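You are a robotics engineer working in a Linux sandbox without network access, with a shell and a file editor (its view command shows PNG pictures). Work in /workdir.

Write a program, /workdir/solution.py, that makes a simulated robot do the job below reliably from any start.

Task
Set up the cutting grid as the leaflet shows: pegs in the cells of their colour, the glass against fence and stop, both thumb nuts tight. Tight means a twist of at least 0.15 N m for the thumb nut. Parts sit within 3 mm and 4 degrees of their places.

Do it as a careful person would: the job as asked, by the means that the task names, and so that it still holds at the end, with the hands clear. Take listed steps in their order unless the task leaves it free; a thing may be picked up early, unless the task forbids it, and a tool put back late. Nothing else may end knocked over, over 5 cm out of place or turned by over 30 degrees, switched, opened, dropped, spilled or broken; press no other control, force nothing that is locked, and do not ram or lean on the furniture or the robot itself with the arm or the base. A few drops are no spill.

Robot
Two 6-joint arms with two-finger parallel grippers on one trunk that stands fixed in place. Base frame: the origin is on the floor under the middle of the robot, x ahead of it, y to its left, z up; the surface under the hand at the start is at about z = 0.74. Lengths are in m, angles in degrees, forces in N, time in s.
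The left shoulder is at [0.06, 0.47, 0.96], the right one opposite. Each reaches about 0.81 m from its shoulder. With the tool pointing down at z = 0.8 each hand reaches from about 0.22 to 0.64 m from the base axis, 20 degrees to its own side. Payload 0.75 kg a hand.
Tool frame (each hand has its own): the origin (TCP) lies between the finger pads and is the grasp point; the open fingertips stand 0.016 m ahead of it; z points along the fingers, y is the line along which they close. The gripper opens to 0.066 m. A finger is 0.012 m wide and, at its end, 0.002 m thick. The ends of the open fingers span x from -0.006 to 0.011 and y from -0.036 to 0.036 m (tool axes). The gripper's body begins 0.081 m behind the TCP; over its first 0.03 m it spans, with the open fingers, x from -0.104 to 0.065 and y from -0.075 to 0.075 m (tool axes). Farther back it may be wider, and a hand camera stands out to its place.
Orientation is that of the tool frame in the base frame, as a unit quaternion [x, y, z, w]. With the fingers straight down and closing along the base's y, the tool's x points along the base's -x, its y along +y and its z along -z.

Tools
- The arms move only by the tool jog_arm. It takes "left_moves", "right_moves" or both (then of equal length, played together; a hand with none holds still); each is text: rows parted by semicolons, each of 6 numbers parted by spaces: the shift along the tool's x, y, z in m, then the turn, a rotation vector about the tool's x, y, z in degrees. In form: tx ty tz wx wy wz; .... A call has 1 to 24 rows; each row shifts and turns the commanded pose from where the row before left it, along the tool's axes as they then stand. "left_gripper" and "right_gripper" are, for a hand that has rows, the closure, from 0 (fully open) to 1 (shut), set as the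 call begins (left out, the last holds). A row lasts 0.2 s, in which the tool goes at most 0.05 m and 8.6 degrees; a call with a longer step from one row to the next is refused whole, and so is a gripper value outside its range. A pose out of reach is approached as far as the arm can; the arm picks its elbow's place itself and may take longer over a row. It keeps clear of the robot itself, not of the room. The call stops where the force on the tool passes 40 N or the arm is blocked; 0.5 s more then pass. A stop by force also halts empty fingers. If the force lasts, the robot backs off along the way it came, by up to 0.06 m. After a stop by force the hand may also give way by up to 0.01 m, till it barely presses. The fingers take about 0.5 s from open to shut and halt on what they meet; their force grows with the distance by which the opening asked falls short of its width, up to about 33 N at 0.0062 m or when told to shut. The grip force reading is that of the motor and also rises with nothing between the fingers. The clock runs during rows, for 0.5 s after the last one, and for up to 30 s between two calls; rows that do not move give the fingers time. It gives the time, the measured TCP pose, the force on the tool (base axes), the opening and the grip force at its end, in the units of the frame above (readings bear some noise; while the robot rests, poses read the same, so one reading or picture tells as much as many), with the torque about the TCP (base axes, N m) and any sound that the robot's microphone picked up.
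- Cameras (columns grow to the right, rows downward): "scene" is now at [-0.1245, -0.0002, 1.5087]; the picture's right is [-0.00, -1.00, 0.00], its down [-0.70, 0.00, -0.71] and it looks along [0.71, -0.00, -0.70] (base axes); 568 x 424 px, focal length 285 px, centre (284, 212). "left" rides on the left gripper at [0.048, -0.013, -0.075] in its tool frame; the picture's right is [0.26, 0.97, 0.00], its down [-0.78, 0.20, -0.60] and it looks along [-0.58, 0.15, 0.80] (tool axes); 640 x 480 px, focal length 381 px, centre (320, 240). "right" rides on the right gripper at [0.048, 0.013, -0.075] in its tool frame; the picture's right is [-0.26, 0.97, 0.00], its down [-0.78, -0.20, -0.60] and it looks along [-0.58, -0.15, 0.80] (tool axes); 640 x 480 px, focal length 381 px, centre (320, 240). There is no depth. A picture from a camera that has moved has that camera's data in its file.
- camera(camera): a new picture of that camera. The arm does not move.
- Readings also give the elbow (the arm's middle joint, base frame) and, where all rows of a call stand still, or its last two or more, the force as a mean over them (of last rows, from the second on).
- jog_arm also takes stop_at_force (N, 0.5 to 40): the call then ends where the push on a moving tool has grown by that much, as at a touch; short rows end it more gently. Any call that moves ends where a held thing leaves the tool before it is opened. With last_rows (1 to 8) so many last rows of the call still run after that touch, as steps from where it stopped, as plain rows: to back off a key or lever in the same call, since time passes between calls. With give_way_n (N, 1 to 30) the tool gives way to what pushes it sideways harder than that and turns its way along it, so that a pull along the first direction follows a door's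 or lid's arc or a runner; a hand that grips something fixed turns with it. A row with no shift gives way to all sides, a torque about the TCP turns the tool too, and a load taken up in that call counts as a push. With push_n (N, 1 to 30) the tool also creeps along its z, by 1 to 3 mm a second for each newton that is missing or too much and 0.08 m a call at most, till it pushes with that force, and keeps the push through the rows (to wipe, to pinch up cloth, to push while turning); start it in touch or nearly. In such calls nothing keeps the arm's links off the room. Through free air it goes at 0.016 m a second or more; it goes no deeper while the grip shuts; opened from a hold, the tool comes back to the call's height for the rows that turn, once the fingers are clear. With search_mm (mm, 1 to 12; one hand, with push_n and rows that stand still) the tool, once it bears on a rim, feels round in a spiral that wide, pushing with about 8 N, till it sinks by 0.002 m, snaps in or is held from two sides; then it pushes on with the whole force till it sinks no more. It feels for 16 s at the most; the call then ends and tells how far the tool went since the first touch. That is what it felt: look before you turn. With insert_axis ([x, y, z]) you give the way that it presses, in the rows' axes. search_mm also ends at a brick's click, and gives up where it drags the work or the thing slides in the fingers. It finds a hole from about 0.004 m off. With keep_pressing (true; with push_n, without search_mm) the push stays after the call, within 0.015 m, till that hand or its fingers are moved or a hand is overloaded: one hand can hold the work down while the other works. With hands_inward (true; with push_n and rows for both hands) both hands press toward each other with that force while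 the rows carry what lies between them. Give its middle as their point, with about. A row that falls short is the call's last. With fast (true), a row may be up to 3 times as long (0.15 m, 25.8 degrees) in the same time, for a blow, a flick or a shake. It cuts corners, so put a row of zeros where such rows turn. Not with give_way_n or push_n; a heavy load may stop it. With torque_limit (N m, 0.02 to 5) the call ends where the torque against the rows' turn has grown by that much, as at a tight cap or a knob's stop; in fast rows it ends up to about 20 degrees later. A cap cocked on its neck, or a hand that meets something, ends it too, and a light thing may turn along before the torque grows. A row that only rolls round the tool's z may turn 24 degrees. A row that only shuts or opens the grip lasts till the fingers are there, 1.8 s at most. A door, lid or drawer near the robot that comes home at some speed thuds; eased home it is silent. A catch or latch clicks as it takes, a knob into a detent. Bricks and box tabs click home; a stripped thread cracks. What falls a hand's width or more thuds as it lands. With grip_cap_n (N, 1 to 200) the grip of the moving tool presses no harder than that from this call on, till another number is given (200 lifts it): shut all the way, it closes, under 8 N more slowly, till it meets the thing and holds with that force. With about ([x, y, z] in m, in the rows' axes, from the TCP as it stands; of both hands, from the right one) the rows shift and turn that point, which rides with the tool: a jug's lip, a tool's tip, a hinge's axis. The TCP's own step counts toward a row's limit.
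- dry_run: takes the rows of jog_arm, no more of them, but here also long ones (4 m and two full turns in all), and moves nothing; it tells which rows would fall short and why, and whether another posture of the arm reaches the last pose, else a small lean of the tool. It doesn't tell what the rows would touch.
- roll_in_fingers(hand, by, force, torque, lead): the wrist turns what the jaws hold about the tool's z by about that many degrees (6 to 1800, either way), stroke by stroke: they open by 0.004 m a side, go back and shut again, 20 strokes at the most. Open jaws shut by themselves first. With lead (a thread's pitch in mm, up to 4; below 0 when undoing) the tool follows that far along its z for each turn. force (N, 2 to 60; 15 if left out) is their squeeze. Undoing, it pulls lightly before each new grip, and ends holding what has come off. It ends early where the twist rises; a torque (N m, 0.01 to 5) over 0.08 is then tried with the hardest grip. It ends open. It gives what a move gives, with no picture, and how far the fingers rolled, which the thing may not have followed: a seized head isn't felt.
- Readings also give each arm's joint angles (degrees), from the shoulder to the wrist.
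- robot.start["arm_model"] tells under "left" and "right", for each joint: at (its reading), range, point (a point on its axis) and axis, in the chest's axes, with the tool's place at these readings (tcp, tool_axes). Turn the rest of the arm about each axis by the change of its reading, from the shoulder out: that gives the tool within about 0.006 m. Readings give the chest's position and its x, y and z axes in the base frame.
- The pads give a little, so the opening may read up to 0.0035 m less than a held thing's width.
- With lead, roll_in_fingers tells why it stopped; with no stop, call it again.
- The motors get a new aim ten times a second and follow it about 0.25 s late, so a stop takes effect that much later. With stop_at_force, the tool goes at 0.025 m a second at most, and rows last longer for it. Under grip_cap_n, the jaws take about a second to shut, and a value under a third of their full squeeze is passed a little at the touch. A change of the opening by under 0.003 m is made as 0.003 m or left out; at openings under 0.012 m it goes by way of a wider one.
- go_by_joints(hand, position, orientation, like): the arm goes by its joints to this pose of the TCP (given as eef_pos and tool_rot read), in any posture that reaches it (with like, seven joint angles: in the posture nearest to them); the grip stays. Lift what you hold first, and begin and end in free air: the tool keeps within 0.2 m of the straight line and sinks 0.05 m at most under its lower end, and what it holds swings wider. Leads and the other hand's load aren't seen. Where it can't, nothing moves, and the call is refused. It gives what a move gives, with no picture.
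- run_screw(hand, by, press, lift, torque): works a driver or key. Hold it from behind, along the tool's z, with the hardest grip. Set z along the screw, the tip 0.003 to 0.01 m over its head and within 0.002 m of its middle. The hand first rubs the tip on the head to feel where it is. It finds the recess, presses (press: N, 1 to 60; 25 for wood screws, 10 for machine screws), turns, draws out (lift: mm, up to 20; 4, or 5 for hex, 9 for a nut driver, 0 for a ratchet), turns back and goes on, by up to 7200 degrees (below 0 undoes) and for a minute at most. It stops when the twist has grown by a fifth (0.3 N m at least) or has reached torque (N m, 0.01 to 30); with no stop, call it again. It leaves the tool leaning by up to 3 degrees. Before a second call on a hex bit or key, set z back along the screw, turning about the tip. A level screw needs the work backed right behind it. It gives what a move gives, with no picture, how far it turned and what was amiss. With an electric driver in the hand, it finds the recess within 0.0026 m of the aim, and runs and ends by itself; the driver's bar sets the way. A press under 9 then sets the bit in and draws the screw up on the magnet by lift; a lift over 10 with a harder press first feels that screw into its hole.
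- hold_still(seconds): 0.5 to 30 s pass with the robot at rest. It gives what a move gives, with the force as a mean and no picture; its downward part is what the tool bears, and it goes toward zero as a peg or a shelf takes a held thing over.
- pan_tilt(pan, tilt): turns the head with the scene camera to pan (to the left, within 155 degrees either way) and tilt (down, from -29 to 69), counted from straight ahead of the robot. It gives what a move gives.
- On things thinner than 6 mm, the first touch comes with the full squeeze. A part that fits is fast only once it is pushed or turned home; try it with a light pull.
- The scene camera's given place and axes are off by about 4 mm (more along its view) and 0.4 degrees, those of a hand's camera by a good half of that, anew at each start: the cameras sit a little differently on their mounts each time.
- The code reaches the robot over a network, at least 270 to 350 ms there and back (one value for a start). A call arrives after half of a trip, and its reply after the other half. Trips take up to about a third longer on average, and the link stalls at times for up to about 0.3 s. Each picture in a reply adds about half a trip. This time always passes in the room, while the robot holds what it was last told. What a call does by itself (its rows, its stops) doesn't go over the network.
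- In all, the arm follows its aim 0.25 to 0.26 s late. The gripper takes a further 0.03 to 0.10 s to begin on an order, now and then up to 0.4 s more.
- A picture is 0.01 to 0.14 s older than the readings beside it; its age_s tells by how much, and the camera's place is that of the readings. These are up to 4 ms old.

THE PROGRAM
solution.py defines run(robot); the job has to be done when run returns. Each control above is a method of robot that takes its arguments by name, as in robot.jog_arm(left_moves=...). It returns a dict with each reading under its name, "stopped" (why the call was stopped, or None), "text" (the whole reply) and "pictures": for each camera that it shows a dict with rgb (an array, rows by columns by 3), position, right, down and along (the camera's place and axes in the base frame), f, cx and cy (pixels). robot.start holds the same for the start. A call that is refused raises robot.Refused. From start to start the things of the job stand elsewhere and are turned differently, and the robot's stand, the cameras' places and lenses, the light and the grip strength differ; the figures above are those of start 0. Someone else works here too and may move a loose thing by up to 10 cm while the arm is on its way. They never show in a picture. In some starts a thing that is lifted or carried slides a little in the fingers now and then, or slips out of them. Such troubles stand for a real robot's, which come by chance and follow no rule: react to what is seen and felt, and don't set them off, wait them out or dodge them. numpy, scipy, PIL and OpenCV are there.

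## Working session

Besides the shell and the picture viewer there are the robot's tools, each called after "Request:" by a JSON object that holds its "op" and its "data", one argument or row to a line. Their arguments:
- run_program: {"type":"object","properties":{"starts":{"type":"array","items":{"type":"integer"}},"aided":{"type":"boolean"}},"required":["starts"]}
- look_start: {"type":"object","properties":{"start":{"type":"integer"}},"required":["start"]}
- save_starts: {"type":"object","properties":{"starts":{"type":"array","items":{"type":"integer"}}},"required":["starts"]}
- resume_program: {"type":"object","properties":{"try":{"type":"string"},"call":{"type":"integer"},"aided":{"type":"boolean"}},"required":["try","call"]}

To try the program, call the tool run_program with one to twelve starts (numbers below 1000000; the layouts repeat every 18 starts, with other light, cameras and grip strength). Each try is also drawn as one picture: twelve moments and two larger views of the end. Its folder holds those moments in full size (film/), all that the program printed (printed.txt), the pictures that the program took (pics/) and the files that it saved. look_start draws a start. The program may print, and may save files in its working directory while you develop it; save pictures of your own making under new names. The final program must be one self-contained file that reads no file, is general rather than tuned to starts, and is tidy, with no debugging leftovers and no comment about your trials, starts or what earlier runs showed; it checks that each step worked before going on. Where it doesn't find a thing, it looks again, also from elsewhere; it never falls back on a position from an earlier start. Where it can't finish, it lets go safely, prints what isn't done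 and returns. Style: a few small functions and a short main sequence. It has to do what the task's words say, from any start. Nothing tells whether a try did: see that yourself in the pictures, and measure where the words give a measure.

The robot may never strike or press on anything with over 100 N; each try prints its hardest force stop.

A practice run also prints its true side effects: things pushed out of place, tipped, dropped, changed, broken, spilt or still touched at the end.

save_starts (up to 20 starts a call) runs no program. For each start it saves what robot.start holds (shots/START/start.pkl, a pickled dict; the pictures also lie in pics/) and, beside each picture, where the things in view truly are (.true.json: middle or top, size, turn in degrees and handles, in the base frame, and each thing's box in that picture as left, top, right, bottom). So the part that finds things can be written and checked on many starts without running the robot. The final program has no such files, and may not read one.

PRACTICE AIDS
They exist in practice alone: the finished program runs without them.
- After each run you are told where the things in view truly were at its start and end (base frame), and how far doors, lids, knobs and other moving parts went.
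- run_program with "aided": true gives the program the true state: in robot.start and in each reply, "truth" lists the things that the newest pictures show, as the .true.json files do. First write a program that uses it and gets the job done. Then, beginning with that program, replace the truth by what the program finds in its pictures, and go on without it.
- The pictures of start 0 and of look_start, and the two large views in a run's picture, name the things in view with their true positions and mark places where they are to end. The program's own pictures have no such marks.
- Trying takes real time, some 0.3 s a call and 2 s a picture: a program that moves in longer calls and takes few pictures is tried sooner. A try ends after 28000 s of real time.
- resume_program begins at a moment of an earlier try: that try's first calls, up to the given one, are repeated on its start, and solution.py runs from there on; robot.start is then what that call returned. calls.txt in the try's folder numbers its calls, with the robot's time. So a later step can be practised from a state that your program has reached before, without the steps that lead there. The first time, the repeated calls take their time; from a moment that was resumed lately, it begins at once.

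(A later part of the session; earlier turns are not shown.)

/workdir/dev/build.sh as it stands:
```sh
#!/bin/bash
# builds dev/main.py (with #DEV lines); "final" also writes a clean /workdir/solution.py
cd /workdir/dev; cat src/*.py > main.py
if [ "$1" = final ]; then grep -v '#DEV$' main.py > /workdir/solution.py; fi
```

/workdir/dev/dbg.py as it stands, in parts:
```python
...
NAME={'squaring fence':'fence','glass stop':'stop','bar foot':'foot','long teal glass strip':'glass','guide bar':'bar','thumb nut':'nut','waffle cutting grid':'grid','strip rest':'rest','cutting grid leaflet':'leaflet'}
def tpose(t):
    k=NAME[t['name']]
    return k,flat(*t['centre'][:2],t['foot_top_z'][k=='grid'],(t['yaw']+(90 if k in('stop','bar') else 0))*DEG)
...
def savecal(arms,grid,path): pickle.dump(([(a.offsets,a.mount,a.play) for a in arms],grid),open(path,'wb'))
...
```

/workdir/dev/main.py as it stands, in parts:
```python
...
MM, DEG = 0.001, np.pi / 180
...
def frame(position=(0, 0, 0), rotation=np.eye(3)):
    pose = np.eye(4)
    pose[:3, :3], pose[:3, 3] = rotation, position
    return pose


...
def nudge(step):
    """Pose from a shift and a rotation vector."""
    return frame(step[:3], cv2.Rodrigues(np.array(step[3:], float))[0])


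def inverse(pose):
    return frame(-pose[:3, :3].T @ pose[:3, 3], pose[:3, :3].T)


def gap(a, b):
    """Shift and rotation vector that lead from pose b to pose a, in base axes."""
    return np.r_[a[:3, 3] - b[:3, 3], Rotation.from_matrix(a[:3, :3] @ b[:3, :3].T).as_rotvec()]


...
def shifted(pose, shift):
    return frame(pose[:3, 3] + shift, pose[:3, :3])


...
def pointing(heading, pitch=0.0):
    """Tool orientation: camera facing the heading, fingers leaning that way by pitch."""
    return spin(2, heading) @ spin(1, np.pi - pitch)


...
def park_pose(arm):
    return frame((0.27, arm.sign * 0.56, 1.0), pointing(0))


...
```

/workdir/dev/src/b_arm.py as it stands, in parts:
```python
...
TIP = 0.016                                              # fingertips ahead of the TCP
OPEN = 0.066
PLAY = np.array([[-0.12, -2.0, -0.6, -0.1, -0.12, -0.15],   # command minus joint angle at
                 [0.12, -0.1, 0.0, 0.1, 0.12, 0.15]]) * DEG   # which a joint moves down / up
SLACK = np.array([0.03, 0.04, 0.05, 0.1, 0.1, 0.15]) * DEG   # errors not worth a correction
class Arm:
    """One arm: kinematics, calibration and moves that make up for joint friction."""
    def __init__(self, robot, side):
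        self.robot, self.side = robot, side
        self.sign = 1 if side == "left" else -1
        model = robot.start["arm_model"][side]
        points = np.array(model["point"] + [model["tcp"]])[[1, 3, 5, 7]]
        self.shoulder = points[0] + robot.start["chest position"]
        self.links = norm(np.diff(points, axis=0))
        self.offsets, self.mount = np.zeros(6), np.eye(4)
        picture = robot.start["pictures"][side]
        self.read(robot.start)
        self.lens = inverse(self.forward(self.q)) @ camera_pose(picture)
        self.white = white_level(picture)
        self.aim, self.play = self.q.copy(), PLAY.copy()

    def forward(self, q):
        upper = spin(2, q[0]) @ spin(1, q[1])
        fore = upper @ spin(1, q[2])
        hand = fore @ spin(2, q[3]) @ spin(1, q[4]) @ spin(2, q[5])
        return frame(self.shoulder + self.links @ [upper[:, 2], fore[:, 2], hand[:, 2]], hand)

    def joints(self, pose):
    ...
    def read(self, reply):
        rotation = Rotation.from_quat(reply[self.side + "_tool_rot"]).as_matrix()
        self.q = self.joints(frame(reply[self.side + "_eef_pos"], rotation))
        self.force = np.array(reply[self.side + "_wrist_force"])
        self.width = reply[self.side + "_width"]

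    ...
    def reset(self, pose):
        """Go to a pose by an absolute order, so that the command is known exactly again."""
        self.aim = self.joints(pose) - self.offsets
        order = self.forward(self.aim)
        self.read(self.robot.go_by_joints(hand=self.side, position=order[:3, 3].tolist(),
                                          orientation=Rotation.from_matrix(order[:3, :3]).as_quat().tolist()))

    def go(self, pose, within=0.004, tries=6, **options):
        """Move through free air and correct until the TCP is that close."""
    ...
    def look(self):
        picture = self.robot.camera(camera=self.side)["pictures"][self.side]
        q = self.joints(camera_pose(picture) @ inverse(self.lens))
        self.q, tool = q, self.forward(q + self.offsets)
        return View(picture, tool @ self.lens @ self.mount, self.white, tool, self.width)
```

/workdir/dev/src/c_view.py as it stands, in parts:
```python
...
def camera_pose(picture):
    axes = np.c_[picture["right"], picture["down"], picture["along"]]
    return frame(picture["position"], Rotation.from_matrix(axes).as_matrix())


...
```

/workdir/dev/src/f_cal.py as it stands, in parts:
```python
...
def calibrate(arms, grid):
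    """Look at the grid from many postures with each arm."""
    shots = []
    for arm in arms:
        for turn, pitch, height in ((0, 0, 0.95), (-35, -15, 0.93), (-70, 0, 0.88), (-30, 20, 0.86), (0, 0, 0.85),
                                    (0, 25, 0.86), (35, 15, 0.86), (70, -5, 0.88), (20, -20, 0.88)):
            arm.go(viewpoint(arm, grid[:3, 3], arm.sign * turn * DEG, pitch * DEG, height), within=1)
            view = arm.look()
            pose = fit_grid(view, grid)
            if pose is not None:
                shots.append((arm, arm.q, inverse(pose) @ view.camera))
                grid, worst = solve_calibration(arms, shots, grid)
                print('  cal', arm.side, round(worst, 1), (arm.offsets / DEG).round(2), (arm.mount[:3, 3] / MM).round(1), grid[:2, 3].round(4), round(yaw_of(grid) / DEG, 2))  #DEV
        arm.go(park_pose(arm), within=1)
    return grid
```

```bash
cd /workdir/dev && cat x1.py dbg.py show.py lay.py common.py; cat ../solution.py
```

```text
from dbg import *
PL={'stop':[flat(-.117,0,-.01,90*DEG)],'fence':[flat(-.081,-.045,-.01)],'foot':[flat(0,.081,-.01),flat(0,-.081,-.01)],'glass':[flat(-.023,-.011,0)],'bar':[flat(0,0,.004,90*DEG)],'nut':[flat(0,.081,.025),flat(0,-.081,.025)]}
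TIPS={'stop':.0135,'fence':.013,'foot':.0125,'glass':-.001,'bar':.005,'nut':.005}
def grasp(kind,flip,pitch=0,along=0):
    return flat(along,0,TIPS[kind],flip)@frame(rotation=pointing(0,pitch))@frame((-.002,0,-TIP))
def lattice(r,s): 
    a=np.arange(-r,r+s/2,s); return np.array([(x,y,0) for x in a for y in a])
def locate(v,kind,guess,r=.024,turns=range(-12,13,4)):
    sh=SHAPES[kind]
    pose,sc=search(v,sh,[guess@flat(0,0,0,t*DEG) for t in turns],lattice(r,r/10))
    pose,share=refine(v,sh,pose,[.01,.01,.0003,.002,.002,.2])
    if share<.4: raise Trouble('gone')
    print('  locate',kind,round(sc,2),round(share,2),gap(pose,guess)/U); draw(v,[(sh,pose)],'loc_'+kind)
    return pose
def inhand(v,kind,H,slack=(3,1.5,.4,.3,.4,1)):
    sh=SHAPES[kind]
    pose,share=refine(v,sh,v.tool@H,np.array(slack)*U); H2=inverse(v.tool)@pose
    p3,s3=refine(v,sh,v.tool@H,np.array((5,2,5,1,5,1))*U)
    print('  inhand',kind,round(share,2),gap(inverse(H)@H2,np.eye(4))/U,'loose',round(s3,2),gap(inverse(v.tool@H)@p3,np.eye(4))/U)
    return H2
def high(arm,z=.86):
    p=arm.pose.copy(); p[2,3]=max(z,p[2,3]); arm.go(p,within=1)
def take(arm,kind,guess,target,along=0):
    high(arm); arm.go(viewpoint(arm,guess[:3,3],0,0,.88),within=1); pose=locate(arm.look(),kind,guess)
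    opts=[(grasp(kind,f,0,along*np.cos(t) if kind!='fence' else -.014*np.cos(f)),target@flat(0,0,0,t)) for f in(0,np.pi) for t in(0,np.pi)]
    if kind=='nut': 
        pose=flat(*pose[:3,3],yaw_of(pose)+30*DEG*np.round((arm.bearing(pose[:3,3])-yaw_of(pose))/(30*DEG))); opts=[(grasp(kind,0),flat(*target[:3,3],arm.bearing(target[:3,3])))]
    G,T=min(opts,key=lambda o:abs(arm.joints(pose@o[0])[5])+abs(arm.joints(o[1]@o[0])[5]))
    print('ease',arm.ease(pose@G)/DEG,arm.ease(T@G)/DEG)
    w=SHAPES[kind].size[1]; arm.grip(min(w+.022,OPEN))
    arm.go(shifted(pose@G,.045*UP),within=.003); pose=locate(arm.look(),kind,pose,.005,(-2,0,2))
    arm.move(shifted(pose@G,.02*UP),step=.01); arm.move(shifted(pose@G,.007*UP),step=.005); arm.trim(shifted(pose@G,.002*UP)); arm.trim(pose@G)
    print(' at grasp',gap(arm.pose,pose@G)/U,arm.force)
    arm.grip(0,rows=6); print(' width',arm.width,gap(arm.pose,pose@G)/U)
    v=arm.look(); H=inhand(v,kind,inverse(v.tool)@pose); draw(v,[(SHAPES[kind],v.tool@H)],'grip_'+kind)
    arm.move(shifted(arm.pose,.05*UP),step=.015)
    v=arm.look(); H=State.H=inhand(v,kind,H); draw(v,[(SHAPES[kind],v.tool@H)],'lift_'+kind); print('  vs plan',gap(G@H,np.eye(4))/U)
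    return H,T
class State: seated=[]; grid=None
def see(arm,kind,H,rel,near=True,tag=''):
    v=arm.look(); H=inhand(v,kind,State.H); pose=v.tool@H
    solids=[place(pose,s) for s in SHAPES[kind].solids]+[place(State.grid@p,s) for k,p in State.seated for s in SHAPES[k].solids]
    g=fit_grid(v,State.grid,solids,near)
    if g is not None: State.grid=g
    print(tag,'part vs place',gap(inverse(State.grid@rel)@pose,np.eye(4))/U,'F',arm.force,'w',arm.width); draw(v,[(SHAPES[kind],pose),(SHAPES[kind],State.grid@rel,(255,255,0))],tag+'_'+kind,g)
    return H
def bring(arm,kind,H,T,rim):
    rel=inverse(State.grid)@T; goal=lambda h:State.grid@rel@flat(0,0,h)@inverse(H)
    arm.go(goal(rim+.035),within=.003); H=see(arm,kind,H,rel,False,'wide')
    arm.move(goal(rim+.02),step=.01); arm.move(goal(rim+.008),step=.005); H=see(arm,kind,H,rel,tag='hover')
    for h in(.005,.003,.002): arm.trim(goal(rim+h)); print('  trim',gap(arm.pose,goal(rim+h))/U)
    H=see(arm,kind,H,rel,tag='low')
    arm.trim(goal(rim+.001)); print('  trim',gap(arm.pose,goal(rim+.001))/U)
    return H,rel
def sink(arm,d,**o):
    aim=arm.joints(shifted(arm.forward(arm.aim),-d*UP)); z=arm.pose
    ok=arm.jog(arm.line(aim,.002)+[aim]*2,**o); print('  sink',d,ok,gap(arm.pose,z)/U,arm.force); return ok
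def leave(arm,kind,rel,extra=.014):
    arm.grip(min(SHAPES[kind].size[1]+extra,OPEN),rows=5); arm.move(shifted(arm.pose,.045*UP),step=.015); arm.grip(OPEN)
    State.seated.append((kind,rel)); v=arm.look()
    g=fit_grid(v,State.grid,[place(State.grid@p,s) for k,p in State.seated for s in SHAPES[k].solids])
    if g is not None: State.grid=g
    pose=State.grid@rel
    for _ in range(3): pose,share=refine(v,SHAPES[kind],pose,np.array([5,5,5,5,5,5])*U)
    print('RESULT',kind,round(share,2),gap(inverse(State.grid@rel)@pose,np.eye(4))/U); draw(v,[(SHAPES[kind],pose)],'done_'+kind,g)
def peg(arm,kind,guess,k=0):
    H,T=take(arm,kind,guess,State.grid@PL[kind][k]); H,rel=bring(arm,kind,H,T,.01)
    for d in(.004,.004,.004,.004,.004): sink(arm,d)
    see(arm,kind,H,rel,tag='pushed'); sink(arm,-.008); leave(arm,kind,rel)
def begin(robot,cal):
    arms=[Arm(robot,s) for s in('left','right')]
    for a in arms: a.go(park_pose(a),within=1); a.reset(park_pose(a))
    T=[tpose(t) for t in robot.camera(camera='scene')['truth'] if t['name'] in NAME]
    State.grid=loadcal(arms,cal)
    return arms,T

def getter(robot,arms):
    def get(kind,side=0):
        for a in arms:
            if norm(gap(a.pose,park_pose(a))[:3])>.03: high(a); a.go(park_pose(a),within=1)
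        T=[tpose(t) for t in robot.camera(camera='scene')['truth'] if t['name'] in NAME]
        return max([p for k,p in T if k==kind and (kind=='glass' or p[2,3]<.742)],key=lambda p:p[1,3]*side)
    return get
def retry(f):
    for i in range(3):
        try: return f()
        except Trouble as e: print('TROUBLE',e)
"""dev helpers: keep every view, draw fits"""
import sys,pickle,os; sys.path.insert(0,'/workdir/dev')
import main
from main import *
from PIL import Image
np.set_printoptions(suppress=True,linewidth=200,precision=2)
U=np.array([MM]*3+[DEG]*3)
NAME={'squaring fence':'fence','glass stop':'stop','bar foot':'foot','long teal glass strip':'glass','guide bar':'bar','thumb nut':'nut','waffle cutting grid':'grid','strip rest':'rest','cutting grid leaflet':'leaflet'}
def tpose(t):
    k=NAME[t['name']]
    return k,flat(*t['centre'][:2],t['foot_top_z'][k=='grid'],(t['yaw']+(90 if k in('stop','bar') else 0))*DEG)
N=[0]
def draw(v,items,name=None,grid=None):
    im=np.clip(v.rgb*1.4,0,255).astype(np.uint8); im[v.hidden>0]//=2; im[v.hidden>0,2]+=40
    def dots(uv,c):
        for p in uv[(np.abs(uv)<2000).all(1)]: cv2.circle(im,tuple(np.int32(p*16)),12,c,-1,cv2.LINE_AA,4)
    if grid is not None: P=place(grid,WALLS); dots(v.pixels(P[v.sees(P)]),(255,0,255))
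    for shape,pose,*c in items:
        pts,n,r,rim=shape.edges(v,pose); dots(v.pixels(place(pose,pts)),c[0] if c else (0,255,255))
    if name:
        N[0]+=1; Image.fromarray(im).save('d%03d_%s.jpg'%(N[0],name),quality=90)
    return im
def savecal(arms,grid,path): pickle.dump(([(a.offsets,a.mount,a.play) for a in arms],grid),open(path,'wb'))
def loadcal(arms,path):
    c,grid=pickle.load(open(path,'rb'))
    for a,x in zip(arms,c): a.offsets,a.mount,a.play=x
    return grid
import sys,glob; sys.path.insert(0,'/workdir/dev')
from common import *
d=sorted(glob.glob('/workdir/runs/%s_*'%sys.argv[1]))[-1]; sc=float(sys.argv[2]); ims=[]
for a in sys.argv[3:]:
    for f in sorted(glob.glob(d+'/d%03d_*.jpg'%int(a)) if a.isdigit() else glob.glob(d+'/'+a)):
        im=cv2.resize(np.array(Image.open(f).convert('RGB')),None,fx=sc,fy=sc,interpolation=cv2.INTER_AREA); cv2.putText(im,f.split('/')[-1][:-4],(4,im.shape[0]-6),0,.5,(255,255,0)); ims.append(im)
sheet(ims,min(len(ims),max(1,int(1950/ims[0].shape[1]))),'/workdir/dev/v.png')
from common import *
from main import *
NAME={'squaring fence':'fence','glass stop':'stop','bar foot':'foot','long teal glass strip':'glass','guide bar':'bar','thumb nut':'nut','waffle cutting grid':'grid','strip rest':'rest','cutting grid leaflet':'leaflet'}
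def tpose(t):
    k=NAME[t['name']]
    return k,flat(*t['centre'][:2],t['foot_top_z'][k=='grid'],(t['yaw']+(90 if k in('stop','bar') else 0))*DEG)
def layout(s): return [tpose(t) for t in truth(s) if t['name'] in NAME]
if __name__=='__main__':
  ims=[]
  for s in range(18):
    out=[]; im=np.full((270,520,3),255,np.uint8); P=lambda X:np.int32(np.c_[260-X[:,1]*400,270-(X[:,0]-.15)*400])
    for sg in(1,-1): cv2.circle(im,tuple(P(np.array([[.06,.47*sg]]))[0]),int(.585*400),(200,200,200))
    for k,p in layout(s):
        sz={'grid':(.29,.218),'rest':(.15,.06),'leaflet':(.42,.193)}.get(k) or SHAPES[k].size[:2]
        c=place(p,np.array([(1,1,0),(-1,1,0),(-1,-1,0),(1,-1,0)])*[sz[0]/2,sz[1]/2,0])
        cv2.polylines(im,[P(c)],True,{'fence':(255,0,0),'stop':(220,160,0),'foot':(0,0,255),'glass':(0,180,180),'nut':(0,0,0)}.get(k,(120,120,120)),1+(k in SHAPES))
        if k=='grid': cv2.circle(im,tuple(P(place(p,[[-.117,0,0]]))[0]),4,(220,160,0),-1)
        if k in SHAPES:
            d=p[:2,3]-[.06,.47*np.sign(p[1,3])]
            if norm(d)>.575: out.append('%s %.2f/%d'%(k,norm(d),wrap(yaw_of(p)-np.arctan2(d[1],d[0]),np.pi)/DEG))
    cv2.putText(im,str(s),(5,15),0,.6,(0,0,0)); cv2.rectangle(im,(0,0),(519,269),(0,0,0)); ims.append(im); print(s,out)
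  sheet(ims,3,'v.png')
import json,pickle,numpy as np,cv2
from PIL import Image
from scipy.spatial.transform import Rotation as Rot
def truth(s):
    T={}
    for c in ['scene','left','right']:
        for t in json.load(open(f'/workdir/shots/{s}/pics/000_{c}.true.json'))['things']:
            T[(t['name'],tuple(t['centre']))]=t
    return list(T.values())
def start(s): return pickle.load(open(f'/workdir/shots/{s}/start.pkl','rb'))
def proj(p,X):
    d=np.asarray(X,float)-p['position']
    z=d@p['along']
    return np.stack([p['cx']+p['f']*(d@p['right'])/z,p['cy']+p['f']*(d@p['down'])/z],-1)
def Rz(a): return Rot.from_euler('z',a,degrees=True).as_matrix()
def loadpic(path):
    p=json.load(open(path.replace('.png','.json')))
    for k in('position','right','down','along'): p[k]=np.array(p[k])
    p['rgb']=np.array(Image.open(path).convert('RGB'))
    return p
def sheet(ims,cols,path):
    h=max(i.shape[0] for i in ims); w=max(i.shape[1] for i in ims)
    rows=(len(ims)+cols-1)//cols
    S=np.zeros((rows*h,cols*w,3),np.uint8)
    for k,i in enumerate(ims): S[k//cols*h:k//cols*h+i.shape[0],k%cols*w:k%cols*w+i.shape[1]]=i
    Image.fromarray(S).save(path)
import sys; sys.path.insert(0,'/workdir/dev')
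from x1 import *
def run(robot):
    arms,T=begin(robot,'/workdir/dev/cal4.pkl'); L,R=arms
    p=frame([.484,-.103,.86],pointing(1.5,0)); R.go(shifted(p,.03*UP),within=1); R.move(p)
    def watch(tag,t):
        out=[(gap(R.pose,t)[:3]/MM).round(1)]
        for i in range(3): R.look(); out.append((gap(R.pose,t)[:3]/MM).round(1))
        print(tag,*out,((R.aim-R.q)/DEG).round(2))
    watch('move',p)
    for i in range(1,7):
        t=shifted(p,-.002*i*UP); R.trim(t); watch('trim',t)
    for i in range(7,13):
        t=shifted(p,-.002*i*UP); a=R.joints(shifted(R.forward(R.aim),-.002*UP)); R.jog([a]*3); watch('plain',t)
    for j in(3,4,4,4,3,3):
        a=R.aim.copy(); a[j]+=.15*DEG; q=R.q; R.jog([a]*3); R.look(); print(j,((R.q-q)/DEG).round(2))
```

View /workdir/start0/pics/000_scene.png

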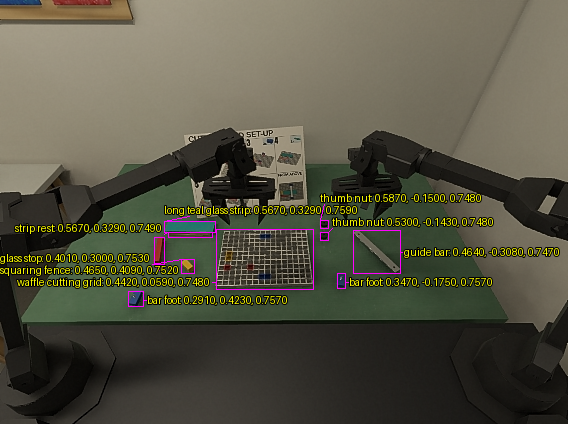

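```bash
cd /workdir && ls runs; ls runs/017_start4 runs/017_start4/pics | head -30; cat runs/017_start4/printed.txt | head -40; cat runs/017_start4/pics/*right.json | head -60; cat dev/t12.py dev/t10.py
```

```text
002_start1
003_start0
004_start0
005_start0
006_start0
007_start0
010_start5
011_start0
012_start0
013_start0
014_start4
015_start4
016_start4
017_start4
runs/017_start4:
calls.txt
film
film.png
jog.txt
pics
printed.txt
solution.py

runs/017_start4/pics:
000_left.json
000_left.png
000_right.json
000_right.png
000_scene.json
000_scene.png
008_scene.json
008_scene.png
012_right.json
012_right.png
013_right.json
013_right.png
014_right.json
014_right.png
016_right.json
016_right.png
017_right.json
017_right.png
018_right.json
018_right.png
move [1.2 0.4 2. ] [ 1.1 -1.7  1.7] [ 1.1 -1.7  1.6] [ 1.  -1.7  1.3] [ 0.38  0.04 -1.26  0.14  0.43  0.1 ]
trim [-1.4  2.1 -2.8] [-1.5 -0.1 -2.8] [-1.5 -0.1 -2.8] [-1.5  0.  -2.8] [ 0.33 -0.22 -1.32 -0.02  0.3   0.12]
trim [-0.3  1.7 -0.6] [-0.3 -0.5 -0.9] [-0.3 -0.4 -1. ] [-0.3 -0.3 -1. ] [ 0.25 -0.28 -1.23  0.19  0.11  0.03]
trim [0.2 2.2 1. ] [0.1 0.1 0.7] [0.1 0.1 0.7] [0.2 0.2 0.6] [ 0.25 -0.26 -1.15  0.18  0.09  0.06]
trim [1.4 3.4 1.9] [1.1 1.1 1.6] [1.  1.  1.4] [0.9 0.9 1.2] [ 0.25  0.02 -1.46  0.16  0.7   0.07]
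trim [-0.6  3.  -0.4] [-0.7  0.8 -0.6] [-0.7  0.9 -0.6] [-0.6  0.9 -0.6] [ 0.25 -0.09 -1.4  -0.17  0.71  0.1 ]
trim [0.8 1.6 0.6] [ 0.5 -0.6  0.2] [ 0.5 -0.6  0.2] [ 0.5 -0.6  0.1] [ 0.23 -0.1  -1.34  0.11  0.65  0.04]
plain [0.6 1.6 0.9] [ 0.4 -0.5  0.7] [ 0.4 -0.5  0.6] [ 0.3 -0.5  0.5] [ 0.21 -0.09 -1.3   0.09  0.56  0.03]
plain [0.1 1.5 1.3] [ 0.2 -0.9  1.3] [ 0.2 -0.9  1.2] [ 0.2 -0.9  1.1] [ 0.24 -0.11 -1.13  0.11  0.28  0.07]
plain [0.2 1.4 1.5] [ 0.  -0.8  1.2] [ 0.1 -0.7  1.2] [ 0.1 -0.7  1.1] [ 0.22 -0.27 -0.85  0.08  0.01  0.05]
plain [0.9 2.3 2.7] [ 0.6 -0.1  2.2] [ 0.4 -0.1  2. ] [ 0.4 -0.2  1.8] [ 0.2  -0.17 -0.89  0.09  0.18  0.06]
plain [0.7 2.2 2.5] [0.6 0.  2.5] [0.5 0.  2.2] [0.5 0.  2.1] [ 0.19 -0.15 -0.86  0.08  0.2   0.06]
plain [0.7 2.2 3.5] [0.4 0.1 3.2] [0.3 0.  2.9] [ 0.3 -0.1  2.7] [ 0.18 -0.06 -0.92  0.09  0.16  0.08]
3 [-0.01  0.12 -0.07 -0.    0.02 -0.02]
4 [ 0.01  0.04  0.15  0.02 -0.09  0.01]
4 [ 0.01  0.02  0.07  0.01 -0.01 -0.  ]
4 [-0.01  0.06  0.6  -0.02 -0.14  0.01]
3 [ 0.02 -0.05  0.07  0.35  0.24 -0.01]
3 [-0.01  0.05 -0.15  0.01  0.05 -0.  ]
{"position": [0.2928, -0.3491, 1.1068], "right": [0.2531, 0.9674, -0.0062], "down": [0.7815, -0.2006, 0.5908], "along": [0.5703, -0.1543, -0.8068], "f": 380.6, "cx": 320.0, "cy": 240.0, "age_s": 0.039}{"position": [0.4695, -0.1366, 0.9314], "right": [-0.9423, 0.3284, -0.0646], "down": [0.2162, 0.7445, 0.6317], "along": [0.2556, 0.5813, -0.7725], "f": 380.6, "cx": 320.0, "cy": 240.0, "age_s": 0.034}{"position": [0.4695, -0.1366, 0.9313], "right": [-0.9423, 0.3283, -0.0645], "down": [0.2163, 0.7446, 0.6315], "along": [0.2553, 0.5811, -0.7727], "f": 380.6, "cx": 320.0, "cy": 240.0, "age_s": 0.019}{"position": [0.4694, -0.1366, 0.9311], "right": [-0.9424, 0.3282, -0.0643], "down": [0.2164, 0.7448,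 0.6313], "along": [0.2551, 0.581, -0.7729], "f": 380.6, "cx": 320.0, "cy": 240.0, "age_s": 0.021}{"position": [0.4679, -0.1353, 0.9249], "right": [-0.9429, 0.3294, -0.0494], "down": [0.2264, 0.7426, 0.6303], "along": [0.2443, 0.5831, -0.7748], "f": 380.6, "cx": 320.0, "cy": 240.0, "age_s": 0.037}{"position": [0.4679, -0.1353, 0.9249], "right": [-0.9429, 0.3293, -0.0495], "down": [0.2263, 0.7425, 0.6304], "along": [0.2444, 0.5833, -0.7747], "f": 380.6, "cx": 320.0, "cy": 240.0, "age_s": 0.035}{"position": [0.4679, -0.1352, 0.9249], "right": [-0.9429, 0.3293, -0.0495], "down": [0.2262, 0.7425, 0.6305], "along": [0.2444, 0.5834, -0.7746], "f": 380.6, "cx": 320.0, "cy": 240.0, "age_s": 0.024}{"position": [0.4685, -0.1353, 0.925], "right": [-0.9425, 0.3293, -0.0582], "down": [0.2217, 0.7455, 0.6286], "along": [0.2503, 0.5795, -0.7756], "f": 380.6, "cx": 320.0, "cy": 240.0, "age_s": 0.033}{"position": [0.4685, -0.1352, 0.9249], "right": [-0.9425, 0.3292, -0.0583], "down": [0.2216, 0.7455, 0.6287], "along": [0.2503, 0.5796, -0.7755], "f": 380.6, "cx": 320.0, "cy": 240.0, "age_s": 0.038}{"position": [0.4685, -0.1351, 0.9249], "right": [-0.9425, 0.3291, -0.0583], "down": [0.2214, 0.7454, 0.6288], "along": [0.2504, 0.5797, -0.7754], "f": 380.6, "cx": 320.0, "cy": 240.0, "age_s": 0.046}{"position": [0.4688, -0.1348, 0.9245], "right": [-0.9424, 0.3293, -0.0594], "down": [0.2203, 0.7443, 0.6304], "along": [0.2517, 0.5811, -0.7739], "f": 380.6, "cx": 320.0, "cy": 240.0, "age_s": 0.042}{"position": [0.4688, -0.1348, 0.9245], "right": [-0.9424, 0.3293, -0.0594], "down": [0.2202, 0.7442, 0.6306], "along": [0.2518, 0.5812, -0.7738], "f": 380.6, "cx": 320.0, "cy": 240.0, "age_s": 0.02}{"position": [0.4689, -0.1347, 0.9244], "right": [-0.9424, 0.3293, -0.0594], "down": [0.2202, 0.7441, 0.6307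], "along": [0.2518, 0.5813, -0.7737], "f": 380.6, "cx": 320.0, "cy": 240.0, "age_s": 0.029}{"position": [0.4694, -0.1342, 0.9231], "right": [-0.9422, 0.3292, -0.0627], "down": [0.2167, 0.7411, 0.6355], "along": [0.2557, 0.5852, -0.7696], "f": 380.6, "cx": 320.0, "cy": 240.0, "age_s": 0.025}{"position": [0.4693, -0.1343, 0.9229], "right": [-0.9422, 0.3292, -0.0624], "down": [0.2169, 0.7412, 0.6352], "along": [0.2554, 0.585, -0.7698], "f": 380.6, "cx": 320.0, "cy": 240.0, "age_s": 0.027}{"position": [0.4692, -0.1343, 0.9227], "right": [-0.9422, 0.3292, -0.0622], "down": [0.2171, 0.7414, 0.635], "along": [0.2551, 0.5848, -0.77], "f": 380.6, "cx": 320.0, "cy": 240.0, "age_s": 0.019}{"position": [0.4683, -0.1343, 0.9191], "right": [-0.9425, 0.3298, -0.0534], "down": [0.2242, 0.743, 0.6307], "along": [0.2477, 0.5825, -0.7742], "f": 380.6, "cx": 320.0, "cy": 240.0, "age_s": 0.045}{"position": [0.4683, -0.1342, 0.9191], "right": [-0.9425, 0.3299, -0.0533], "down": [0.2243, 0.743, 0.6307], "along": [0.2477, 0.5825, -0.7742], "f": 380.6, "cx": 320.0, "cy": 240.0, "age_s": 0.027}{"position": [0.4684, -0.1342, 0.9191], "right": [-0.9425, 0.3299, -0.0533], "down": [0.2243, 0.7429, 0.6307], "along": [0.2477, 0.5825, -0.7742], "f": 380.6, "cx": 320.0, "cy": 240.0, "age_s": 0.029}{"position": [0.4692, -0.135, 0.9183], "right": [-0.9425, 0.3286, -0.0612], "down": [0.2204, 0.7486, 0.6253], "along": [0.2513, 0.5759, -0.7781], "f": 380.6, "cx": 320.0, "cy": 240.0, "age_s": 0.021}{"position": [0.4692, -0.135, 0.9183], "right": [-0.9425, 0.3286, -0.0612], "down": [0.2203, 0.7486, 0.6253], "along": [0.2513, 0.5759, -0.7781], "f": 380.6, "cx": 320.0, "cy": 240.0, "age_s": 0.023}{"position": [0.4692, -0.135, 0.9182], "right": [-0.9425, 0.3285, -0.0612], "down": [0.2203, 0.7487, 0.6253], "along":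 [0.2512, 0.5759, -0.7781], "f": 380.6, "cx": 320.0, "cy": 240.0, "age_s": 0.041}{"position": [0.4691, -0.1349, 0.9168], "right": [-0.9425, 0.3285, -0.0611], "down": [0.2205, 0.7486, 0.6253], "along": [0.2512, 0.576, -0.778], "f": 380.6, "cx": 320.0, "cy": 240.0, "age_s": 0.024}{"position": [0.4691, -0.1349, 0.9167], "right": [-0.9425, 0.3285, -0.0609], "down": [0.2206, 0.7487, 0.6251], "along": [0.251, 0.5758, -0.7781], "f": 380.6, "cx": 320.0, "cy": 240.0, "age_s": 0.046}{"position": [0.469, -0.1349, 0.9166], "right": [-0.9425, 0.3285, -0.0608], "down": [0.2207, 0.7488, 0.625], "along": [0.2508, 0.5757, -0.7783], "f": 380.6, "cx": 320.0, "cy": 240.0, "age_s": 0.041}{"position": [0.4691, -0.1352, 0.9155], "right": [-0.9427, 0.3283, -0.06], "down": [0.2215, 0.75, 0.6233], "along": [0.2495, 0.5743, -0.7797], "f": 380.6, "cx": 320.0, "cy": 240.0, "age_s": 0.034}{"position": [0.4691, -0.1352, 0.9154], "right": [-0.9427, 0.3283, -0.0599], "down": [0.2215, 0.75, 0.6233], "along": [0.2495, 0.5742, -0.7797], "f": 380.6, "cx": 320.0, "cy": 240.0, "age_s": 0.032}{"position": [0.4691, -0.1352, 0.9153], "right": [-0.9427, 0.3283, -0.0599], "down": [0.2216, 0.75, 0.6232], "along": [0.2494, 0.5742, -0.7798], "f": 380.6, "cx": 320.0, "cy": 240.0, "age_s": 0.037}{"position": [0.469, -0.135, 0.9134], "right": [-0.9427, 0.3284, -0.0583], "down": [0.2232, 0.7509, 0.6217], "along": [0.248, 0.573, -0.7811], "f": 380.6, "cx": 320.0, "cy": 240.0, "age_s": 0.05}{"position": [0.4691, -0.1349, 0.9134], "right": [-0.9427, 0.3284, -0.0583], "down": [0.2231, 0.7509, 0.6217], "along": [0.248, 0.5731, -0.7811], "f": 380.6, "cx": 320.0, "cy": 240.0, "age_s": 0.045}{"position": [0.4691, -0.1349, 0.9133], "right": [-0.9428, 0.3284, -0.0583], "down": [0.2231, 0.7508, 0.6218], "along": [0.2481, 0.5731, -0.781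], "f": 380.6, "cx": 320.0, "cy": 240.0, "age_s": 0.043}{"position": [0.4693, -0.1345, 0.9123], "right": [-0.9427, 0.3281, -0.0606], "down": [0.2205, 0.749, 0.6248], "along": [0.2505, 0.5757, -0.7784], "f": 380.6, "cx": 320.0, "cy": 240.0, "age_s": 0.046}{"position": [0.4692, -0.1345, 0.9121], "right": [-0.9427, 0.328, -0.0604], "down": [0.2207, 0.7492, 0.6245], "along": [0.2502, 0.5754, -0.7786], "f": 380.6, "cx": 320.0, "cy": 240.0, "age_s": 0.021}{"position": [0.4692, -0.1346, 0.9119], "right": [-0.9427, 0.328, -0.0602], "down": [0.2208, 0.7493, 0.6242], "along": [0.25, 0.5752, -0.7789], "f": 380.6, "cx": 320.0, "cy": 240.0, "age_s": 0.026}{"position": [0.4693, -0.1344, 0.9105], "right": [-0.9427, 0.3278, -0.061], "down": [0.2199, 0.7486, 0.6255], "along": [0.2507, 0.5762, -0.7779], "f": 380.6, "cx": 320.0, "cy": 240.0, "age_s": 0.045}{"position": [0.4692, -0.1344, 0.9103], "right": [-0.9428, 0.3278, -0.0609], "down": [0.22, 0.7488, 0.6253], "along": [0.2505, 0.5761, -0.778], "f": 380.6, "cx": 320.0, "cy": 240.0, "age_s": 0.047}{"position": [0.4692, -0.1344, 0.9102], "right": [-0.9428, 0.3277, -0.0607], "down": [0.2201, 0.7489, 0.6251], "along": [0.2503, 0.5759, -0.7782], "f": 380.6, "cx": 320.0, "cy": 240.0, "age_s": 0.048}{"position": [0.4691, -0.1344, 0.9092], "right": [-0.9429, 0.3275, -0.0611], "down": [0.2194, 0.7486, 0.6256], "along": [0.2507, 0.5765, -0.7778], "f": 380.6, "cx": 320.0, "cy": 240.0, "age_s": 0.034}{"position": [0.469, -0.1344, 0.909], "right": [-0.9429, 0.3274, -0.0609], "down": [0.2196, 0.7488, 0.6253], "along": [0.2504, 0.5762, -0.778], "f": 380.6, "cx": 320.0, "cy": 240.0, "age_s": 0.046}{"position": [0.469, -0.1345, 0.9088], "right": [-0.943, 0.3274, -0.0607], "down": [0.2198, 0.749, 0.625], "along": [0.2501, 0.576, -0.7783], "f": 380.6, "cx":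 320.0, "cy": 240.0, "age_s": 0.041}{"position": [0.4691, -0.1345, 0.908], "right": [-0.9431, 0.3271, -0.0601], "down": [0.2202, 0.7497, 0.6241], "along": [0.2492, 0.5753, -0.7791], "f": 380.6, "cx": 320.0, "cy": 240.0, "age_s": 0.021}{"position": [0.4687, -0.1346, 0.9069], "right": [-0.9432, 0.327, -0.0589], "down": [0.2212, 0.7502, 0.623], "along": [0.248, 0.5746, -0.78], "f": 380.6, "cx": 320.0, "cy": 240.0, "age_s": 0.02}{"position": [0.4685, -0.1347, 0.9064], "right": [-0.9433, 0.3268, -0.0582], "down": [0.2217, 0.7508, 0.6222], "along": [0.2471, 0.574, -0.7807], "f": 380.6, "cx": 320.0, "cy": 240.0, "age_s": 0.033}{"position": [0.4672, -0.136, 0.9031], "right": [-0.9436, 0.3265, -0.0541], "down": [0.2258, 0.7547, 0.616], "along": [0.242, 0.569, -0.7859], "f": 380.6, "cx": 320.0, "cy": 240.0, "age_s": 0.029}{"position": [0.466, -0.1358, 0.9032], "right": [-0.9437, 0.3276, -0.0467], "down": [0.2312, 0.7536, 0.6153], "along": [0.2369, 0.5698, -0.7869], "f": 380.6, "cx": 320.0, "cy": 240.0, "age_s": 0.024}{"position": [0.4663, -0.1356, 0.9034], "right": [-0.9436, 0.3278, -0.047], "down": [0.231, 0.7532, 0.6159], "along": [0.2374, 0.5703, -0.7864], "f": 380.6, "cx": 320.0, "cy": 240.0, "age_s": 0.04}from common import *
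from dbg import *
import glob
d='/workdir/runs/014_start4/'
class Fake: start=start(4)
arms=[Arm(Fake,s) for s in('left','right')]; grid=loadcal(arms,d+'cal.pkl')
ims=[]
for a in arms:
  for f in sorted(glob.glob(d+'pics/*_%s.png'%a.side))[1:6:4]:
    p=loadpic(f); q=a.joints(camera_pose(p)@inverse(a.lens)); tool=a.forward(q+a.offsets)
    v=View(p,tool@a.lens@a.mount,a.white,tool,.066); g=fit_grid(v,grid,near=True); g=grid if g is None else g
    xy=np.stack(np.meshgrid(np.arange(-150,30,.4),np.arange(-110,20,.4)),-1)*MM; P=place(g,np.dstack([xy,0*xy[...,0]]))
    ims.append(np.clip(v.sample(v.rgb,P)*1.4,0,255).astype(np.uint8))
    ims.append((np.dstack([v.sample(v.like(c),P) for c in('red','yellow','blue')])*255+v.sample(v.like('table'),P)[...,None]*90).clip(0,255).astype(np.uint8))
sheet(ims,4,'v.png')
from common import *
from main import *
np.set_printoptions(suppress=True,precision=2,linewidth=200)
L=pickle.load(open('/workdir/runs/005_start0/log.pkl','rb')); st=start(0)
W={c:white_level(st['pictures'][c]) for c in('left','right')}
NAME={'squaring fence':'fence','glass stop':'stop','bar foot':'foot','long teal glass strip':'glass','guide bar':'bar','thumb nut':'nut'}
def draw(v,shape,pose,S=3,pad=25):
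    pts,n,r,rim=shape.edges(v,pose); uv=v.pixels(place(pose,pts))
    lo=np.clip(uv.min(0)-pad,0,None).astype(int); hi=np.minimum(uv.max(0)+pad,[639,479]).astype(int)
    im=np.clip(v.rgb*1.5,0,255).astype(np.uint8); im[v.hidden>0]//=2; im[v.hidden>0,2]+=40
    S=min(5,520/max(hi-lo)); im=cv2.resize(im[lo[1]:hi[1],lo[0]:hi[0]],None,fx=S,fy=S,interpolation=cv2.INTER_CUBIC)
    for p,k in zip(uv,rim): cv2.circle(im,tuple(np.int32(((p-lo+.5)*S-.5)*16)),16,(255,255,255) if k else (0,255,255),-1,cv2.LINE_AA,4)
    return im
if __name__=='__main__':
  ims=[]; fits=[]
  for e in L:
    if e[0]=='pic' and e[1]!='scene' and e[2] in NAME:
        _,c,name,p,r,T=e; k=NAME[name]
        tool=frame(r[c+'_eef_pos'],Rotation.from_quat(r[c+'_tool_rot']).as_matrix())
        v=View(p,camera_pose(p),W[c],tool,r[c+'_width'])
        cand=[t for t in T if t['name']==name]
        if not cand: continue
        t=min(cand,key=lambda t:norm(np.subtract(t['centre'],tool[:3,3]+.05*tool[:3,2])))
        g=flat(*t['centre'][:2],t['foot_top_z'][0],(t['yaw']+(90 if k in('stop','bar') else 0))*DEG)
        sp=np.arange(-30,31,2)*MM; shifts=np.array([(x,y,z) for x in sp for y in sp for z in(-.005,0,.005)])
        pose,sc=search(v,SHAPES[k],[g@flat(0,0,0,a*DEG) for a in(-8,-4,0,4,8)],shifts)
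        for _ in range(3): pose,share=refine(v,SHAPES[k],pose,[.01]*3+[.1]*3)
        print(len(ims),k,round(sc,2),round(share,2),gap(pose,g)*[1e3,1e3,1e3,57,57,57]); ims.append(draw(v,SHAPES[k],pose)); fits.append((k,v,pose))
  pickle.dump(fits,open('/tmp/fits.pkl','wb'))
  sheet([ims[i] for i in(0,1,4,6,8,13,14,19,21,22,24,26)],4,'v.png')
```

```bash
cd /workdir && cat > solution.py <<'E'
import sys; sys.path.insert(0,'/workdir/dev')
from x1 import *
def run(robot):
    arms=[Arm(robot,s) for s in('left','right')]
    for a in arms: a.go(park_pose(a),within=1)
    log=[]
    for a in arms:
        for x,y,z,h,p in((.4,.2,.95,0,0),(.4,.2,.95,-90,0),(.4,.2,.95,-150,0),(.4,.2,.95,60,0),(.45,.0,.9,-40,0),(.45,.1,.9,-40,30),(.35,.1,.9,-40,-20),(.5,.45,.9,0,10),(.3,.3,1.05,30,0)):
            a.go(frame((x,y*a.sign,z),pointing(h*a.sign*DEG,p*DEG)),within=1)
            r0=robot.hold_still(seconds=3); c=robot.camera(camera=a.side); r1=robot.hold_still(seconds=.5)
            pic=dict(c['pictures'][a.side]); pic.pop('rgb')
            log.append((a.side,{k:v for k,v in r0.items() if k.startswith(a.side)},pic,{k:v for k,v in r1.items() if k.startswith(a.side)}))
        a.go(park_pose(a),within=1)
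    print(c.keys(),c['text']); print(r1['text'])
    pickle.dump(log,open('log.pkl','wb'))
E
```

```text
(no output)
```

Request:
{"op": "run_program", "data": {
  "starts": [4],
  "aided": true
}}

```text
start 4: the program ran to its end; ended at 214 s after 79 calls; force stops 0; side effects: none; picture: runs/018_start4/film.png
truly, at the start (base frame, m): waffle cutting grid middle [0.402, -0.096, 0.748], turned -94.0 degrees; squaring fence middle [0.443, 0.325, 0.752], turned 139.0 degrees; glass stop middle [0.46, 0.143, 0.753], turned -167.0 degrees; bar foot middle [0.37, 0.182, 0.757], turned -91.0 degrees; bar foot middle [0.31, -0.416, 0.757], turned -27.0 degrees; long teal glass strip middle [0.556, 0.21, 0.759], turned -90.0 degrees; guide bar middle [0.54, -0.361, 0.747], turned 28.0 degrees; thumb nut middle [0.433, -0.283, 0.748], turned -176.0 degrees; thumb nut middle [0.326, -0.297, 0.748], turned 140.0 degrees; strip rest middle [0.556, 0.21, 0.749], turned -90.0 degrees
truly, at the end (base frame, m): waffle cutting grid middle [0.402, -0.096, 0.748], turned -94.0 degrees; squaring fence middle [0.443, 0.325, 0.752], turned 139.0 degrees; glass stop middle [0.46, 0.143, 0.753], turned -167.0 degrees; bar foot middle [0.37, 0.182, 0.757], turned -91.0 degrees; bar foot middle [0.31, -0.416, 0.757], turned -27.0 degrees; long teal glass strip middle [0.556, 0.21, 0.759], turned -90.0 degrees; guide bar middle [0.54, -0.361, 0.747], turned 28.0 degrees; thumb nut middle [0.433, -0.283, 0.748], turned -176.0 degrees; thumb nut middle [0.326, -0.297, 0.748], turned 140.0 degrees
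dict_keys(['stopped', 'text', 'taken', 'truth', 'pictures']) taken
t: 207.9
left_eef_pos: [0.2707, 0.5593, 1.0017]
left_tool_rot: [0.0, 1.0, -0.01, 0.011]
left_wrist_force: [0.6, 0.2, 0.4]
left_mean force: [-0.31, -0.22, -0.03]
left_ft_torque: [0.03, -0.03, 0.05]
left_width: 0.0661
left_gripper_force: 0.0
left_joint angles: [-24.4, -24.1, 0.0, 125.0, 1.7, 78.4, -24.8]
left_elbow: [-0.0021, 0.4418, 1.258]
right_eef_pos: [0.2973, -0.3, 1.0489]
right_tool_rot: [0.258, 0.966, -0.003, 0.001]
right_wrist_force: [2.7, 0.3, -4.0]
right_mean force: [2.52, 0.67, -3.97]
right_ft_torque: [0.17, -0.12, 0.04]
right_width: 0.0661
right_gripper_force: 0.1
right_joint angles: [35.8, -12.5, 0.0, 105.9, -0.2, 86.9, 65.6]
right_elbow: [0.054, -0.474, 1.2661]
chest position: [0.0, 0.0001, 0.9599]
chest axes: [[1.0, 0.0, 0.0], [0.0, 1.0, 0.0], [0.0, 0.0, 1.0]]
head pan, tilt: [4.5, 50.7]
```

```bash
cd /workdir/dev && cat > t13.py <<'E'
from common import *
from dbg import *
L=pickle.load(open('/workdir/runs/018_start4/log.pkl','rb'))
for side in('left','right'):
    D=[]
    for s,r0,p,r1 in L:
        if s!=side: continue
        T=frame((np.array(r0[s+'_eef_pos'])+r1[s+'_eef_pos'])/2,Rotation.from_quat(r1[s+'_tool_rot']).as_matrix()); C=camera_pose(p); D.append((T,C))
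        l=inverse(T)@C; print(l[:3,3]/MM, Rotation.from_matrix(l[:3,:3]).as_rotvec()/DEG, (np.array(r0[s+'_eef_pos'])-r1[s+'_eef_pos'])/MM)
    l0=inverse(D[0][0])@D[0][1]
    def res(x,mode):
        out=[]
        for T,C in D:
            P=T@l0@nudge(x[:6]*U)
            P=frame(P[:3,3]+x[6:9]*MM*mode[0],nudge(np.r_[0,0,0,x[9:12]*DEG*mode[1]])[:3,:3]@P[:3,:3])
            out.append(gap(P,C)/U*[1,1,1,3,3,3])
        return np.r_[np.ravel(out),x*1e-3]
    for mode in((0,0),(1,0),(1,1)):
        s=least_squares(res,np.zeros(12),args=(mode,)); r=s.fun[:-12].reshape(-1,6)/[1,1,1,3,3,3]
        print(mode,s.x,'rms',r.std(0),'lens',(l0@nudge(s.x[:6]*U))[:3,3]/MM)
E
python t13.py
```

```text
[ 47.29 -12.24 -75.24] [-31.19 -23.91  72.33] [-0.1  0.4  0.1]
[ 48.16 -12.45 -75.52] [-31.08 -24.04  72.31] [0.  0.1 0. ]
[ 48.13 -12.93 -75.28] [-31.23 -24.11  72.33] [ 0.3  0.  -0.3]
[ 47.13 -12.53 -75.47] [-31.19 -24.02  72.4 ] [0.1 0.  0.2]
[ 47.79 -12.01 -75.47] [-31.08 -23.92  72.37] [0.  0.1 0. ]
[ 47.57 -12.08 -75.36] [-31.12 -23.9   72.36] [ 0.  -0.2 -0.2]
[ 48.28 -11.99 -75.44] [-31.01 -24.    72.36] [0.  0.2 0. ]
[ 47.64 -11.99 -75.25] [-31.05 -23.92  72.41] [-0.1 -0.1 -0.2]
[ 47.03 -12.34 -75.26] [-31.16 -23.88  72.39] [ 0.   0.1 -0.5]
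(0, 0) [ 0.05 -0.23 -0.33  0.02 -0.08  0.    0.    0.    0.    0.    0.    0.  ] rms [0.26 0.22 0.13 0.05 0.05 0.03] lens [ 47.67 -12.29 -75.36]
(1, 0) [-0.27 -0.68  0.07  0.02 -0.08  0.    0.23  0.54  0.6   0.    0.    0.  ] rms [0.13 0.09 0.12 0.05 0.05 0.03] lens [ 47.7  -12.62 -74.78]
(1, 1) [-0.27 -0.68  0.07 -0.03 -0.14  0.08  0.23  0.54  0.6   0.01  0.09  0.11] rms [0.13 0.09 0.12 0.04 0.04 0.03] lens [ 47.7  -12.62 -74.78]
[ 46.23  11.9  -73.92] [-25.56 -33.26 100.72] [-0.1 -0.3 -0.2]
[ 48.38  11.21 -74.09] [-25.72 -33.31 100.72] [0.2 0.1 0.3]
[ 49.59  12.09 -74.19] [-25.91 -33.24 100.67] [-0.1  0.  -0.3]
[ 46.62  13.35 -74.15] [-25.68 -33.34 100.77] [ 0.1  0.  -0.1]
[ 47.11  11.29 -74.1 ] [-25.63 -33.29 100.88] [ 0.1 -0.1  0. ]
[ 47.65  11.1  -73.7 ] [-25.66 -33.21 100.89] [ 0.   0.2 -0.2]
[ 46.51  10.72 -74.18] [-25.66 -33.23 100.75] [ 0.1  0.1 -0.2]
[ 46.35  11.71 -73.67] [-25.58 -33.3  100.81] [-0.1  0.1 -0.2]
[ 46.12  12.45 -73.88] [-25.54 -33.32 100.72] [ 0.  -0.1 -0.5]
(0, 0) [-0.38 -0.67 -0.58 -0.06  0.04  0.08  0.    0.    0.    0.    0.    0.  ] rms [0.54 0.59 0.2  0.05 0.06 0.07] lens [ 47.17  11.76 -73.99]
(1, 0) [ 0.12 -0.59 -1.93 -0.06  0.04  0.08  1.5  -0.61 -1.11  0.    0.    0.  ] rms [0.19 0.12 0.12 0.05 0.06 0.07] lens [ 47.77  12.43 -75.12]
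(1, 1) [ 0.12 -0.59 -1.93 -0.11 -0.02  0.15  1.5  -0.61 -1.11 -0.02  0.1   0.1 ] rms [0.19 0.12 0.12 0.02 0.05 0.07] lens [ 47.77  12.43 -75.12]
```

```bash
cd /workdir/dev && python - <<'E'
import re
s=open('src/b_arm.py').read()
s=s.replace('''        self.lens = inverse(self.forward(self.q)) @ camera_pose(picture)
''','''        tool, camera = self.forward(self.q), camera_pose(picture)
        self.lens = frame(LENS * [1, self.sign, 1], tool[:3, :3].T @ camera[:3, :3])
        self.bias = gap(camera, tool @ self.lens)[:3]
''')
s=s.replace('''OPEN = 0.066
''','''OPEN = 0.066
LENS = np.array([47.7, -12.5, -75.0]) * MM               # the left hand's camera in its tool frame
''')
s=s.replace("q = self.joints(camera_pose(picture) @ inverse(self.lens))","q = self.joints(shifted(camera_pose(picture), -self.bias) @ inverse(self.lens))")
open('src/b_arm.py','w').write(s)
s=open('src/f_cal.py').read()
s=s.replace("(arm.mount[:3, 3] / MM).round(1), grid","(gap(arm.mount, np.eye(4)) / ([MM] * 3 + [DEG] * 3)).round(2), grid")
s=s.replace("        arm.go(park_pose(arm), within=1)\n    return grid","        arm.go(park_pose(arm), within=1)\n    import pickle; pickle.dump(([(a.side, q, s) for a, q, s in shots], grid), open('shots.pkl', 'wb'))  #DEV\n    return grid")
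open('src/f_cal.py','w').write(s)
E
./build.sh; cd ..; cat runs/014_start4/solution.py; cat > solution.py <<'E'
import sys; sys.path.insert(0,'/workdir/dev')
from x1 import *
def run(robot):
    arms=[Arm(robot,s) for s in('left','right')]
    for a in arms: a.go(park_pose(a),within=1); a.reset(park_pose(a)); print(a.bias/MM)
    robot.pan_tilt(pan=0,tilt=50)
    T=dict(tpose(t) for t in robot.camera(camera='scene')['truth'] if t['name'] in NAME)
    g=calibrate(arms,T['grid']); savecal(arms,g,'cal.pkl'); print(gap(g,T['grid'])/U)
E
```

```text
import sys; sys.path.insert(0,'/workdir/dev')
from dbg import *
def run(robot):
    arms=[Arm(robot,s) for s in('left','right')]; L,R=arms
    for a in arms: a.go(park_pose(a),within=1); a.reset(park_pose(a))
    T=[tpose(t) for t in robot.camera(camera='scene')['truth'] if t['name'] in NAME]
    grid=calibrate(arms,[p for k,p in T if k=='grid'][0]@flat(.006,-.005,0,.02))
    savecal(arms,grid,'cal.pkl')
    rng=np.random.default_rng(0)
    for a in arms:
        for k in range(4):
            while True:
                p=frame([rng.uniform(.28,.6),a.sign*rng.uniform(-.05,.4),.85],pointing(rng.uniform(-2,2),0))
                if a.ease(p)>0 and abs(a.joints(p)[5])<1.6 and p[0,3]<.55: break
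            for dz,n in((0,1),(-.03,3),(-.033,1),(-.036,1),(-.039,1)):
                for i in range(n):
                    t=shifted(p,dz*UP); a.move(t); e=gap(a.pose,t)
                    print(a.side,dz,(e/U).round(1),'jerr',((a.q+a.offsets-a.joints(t))/DEG).round(2),'lag',((a.aim-a.q)/DEG).round(2),(a.play[:,1:3].T/DEG).ravel())
            a.move(p)
        a.go(park_pose(a),within=1)
```

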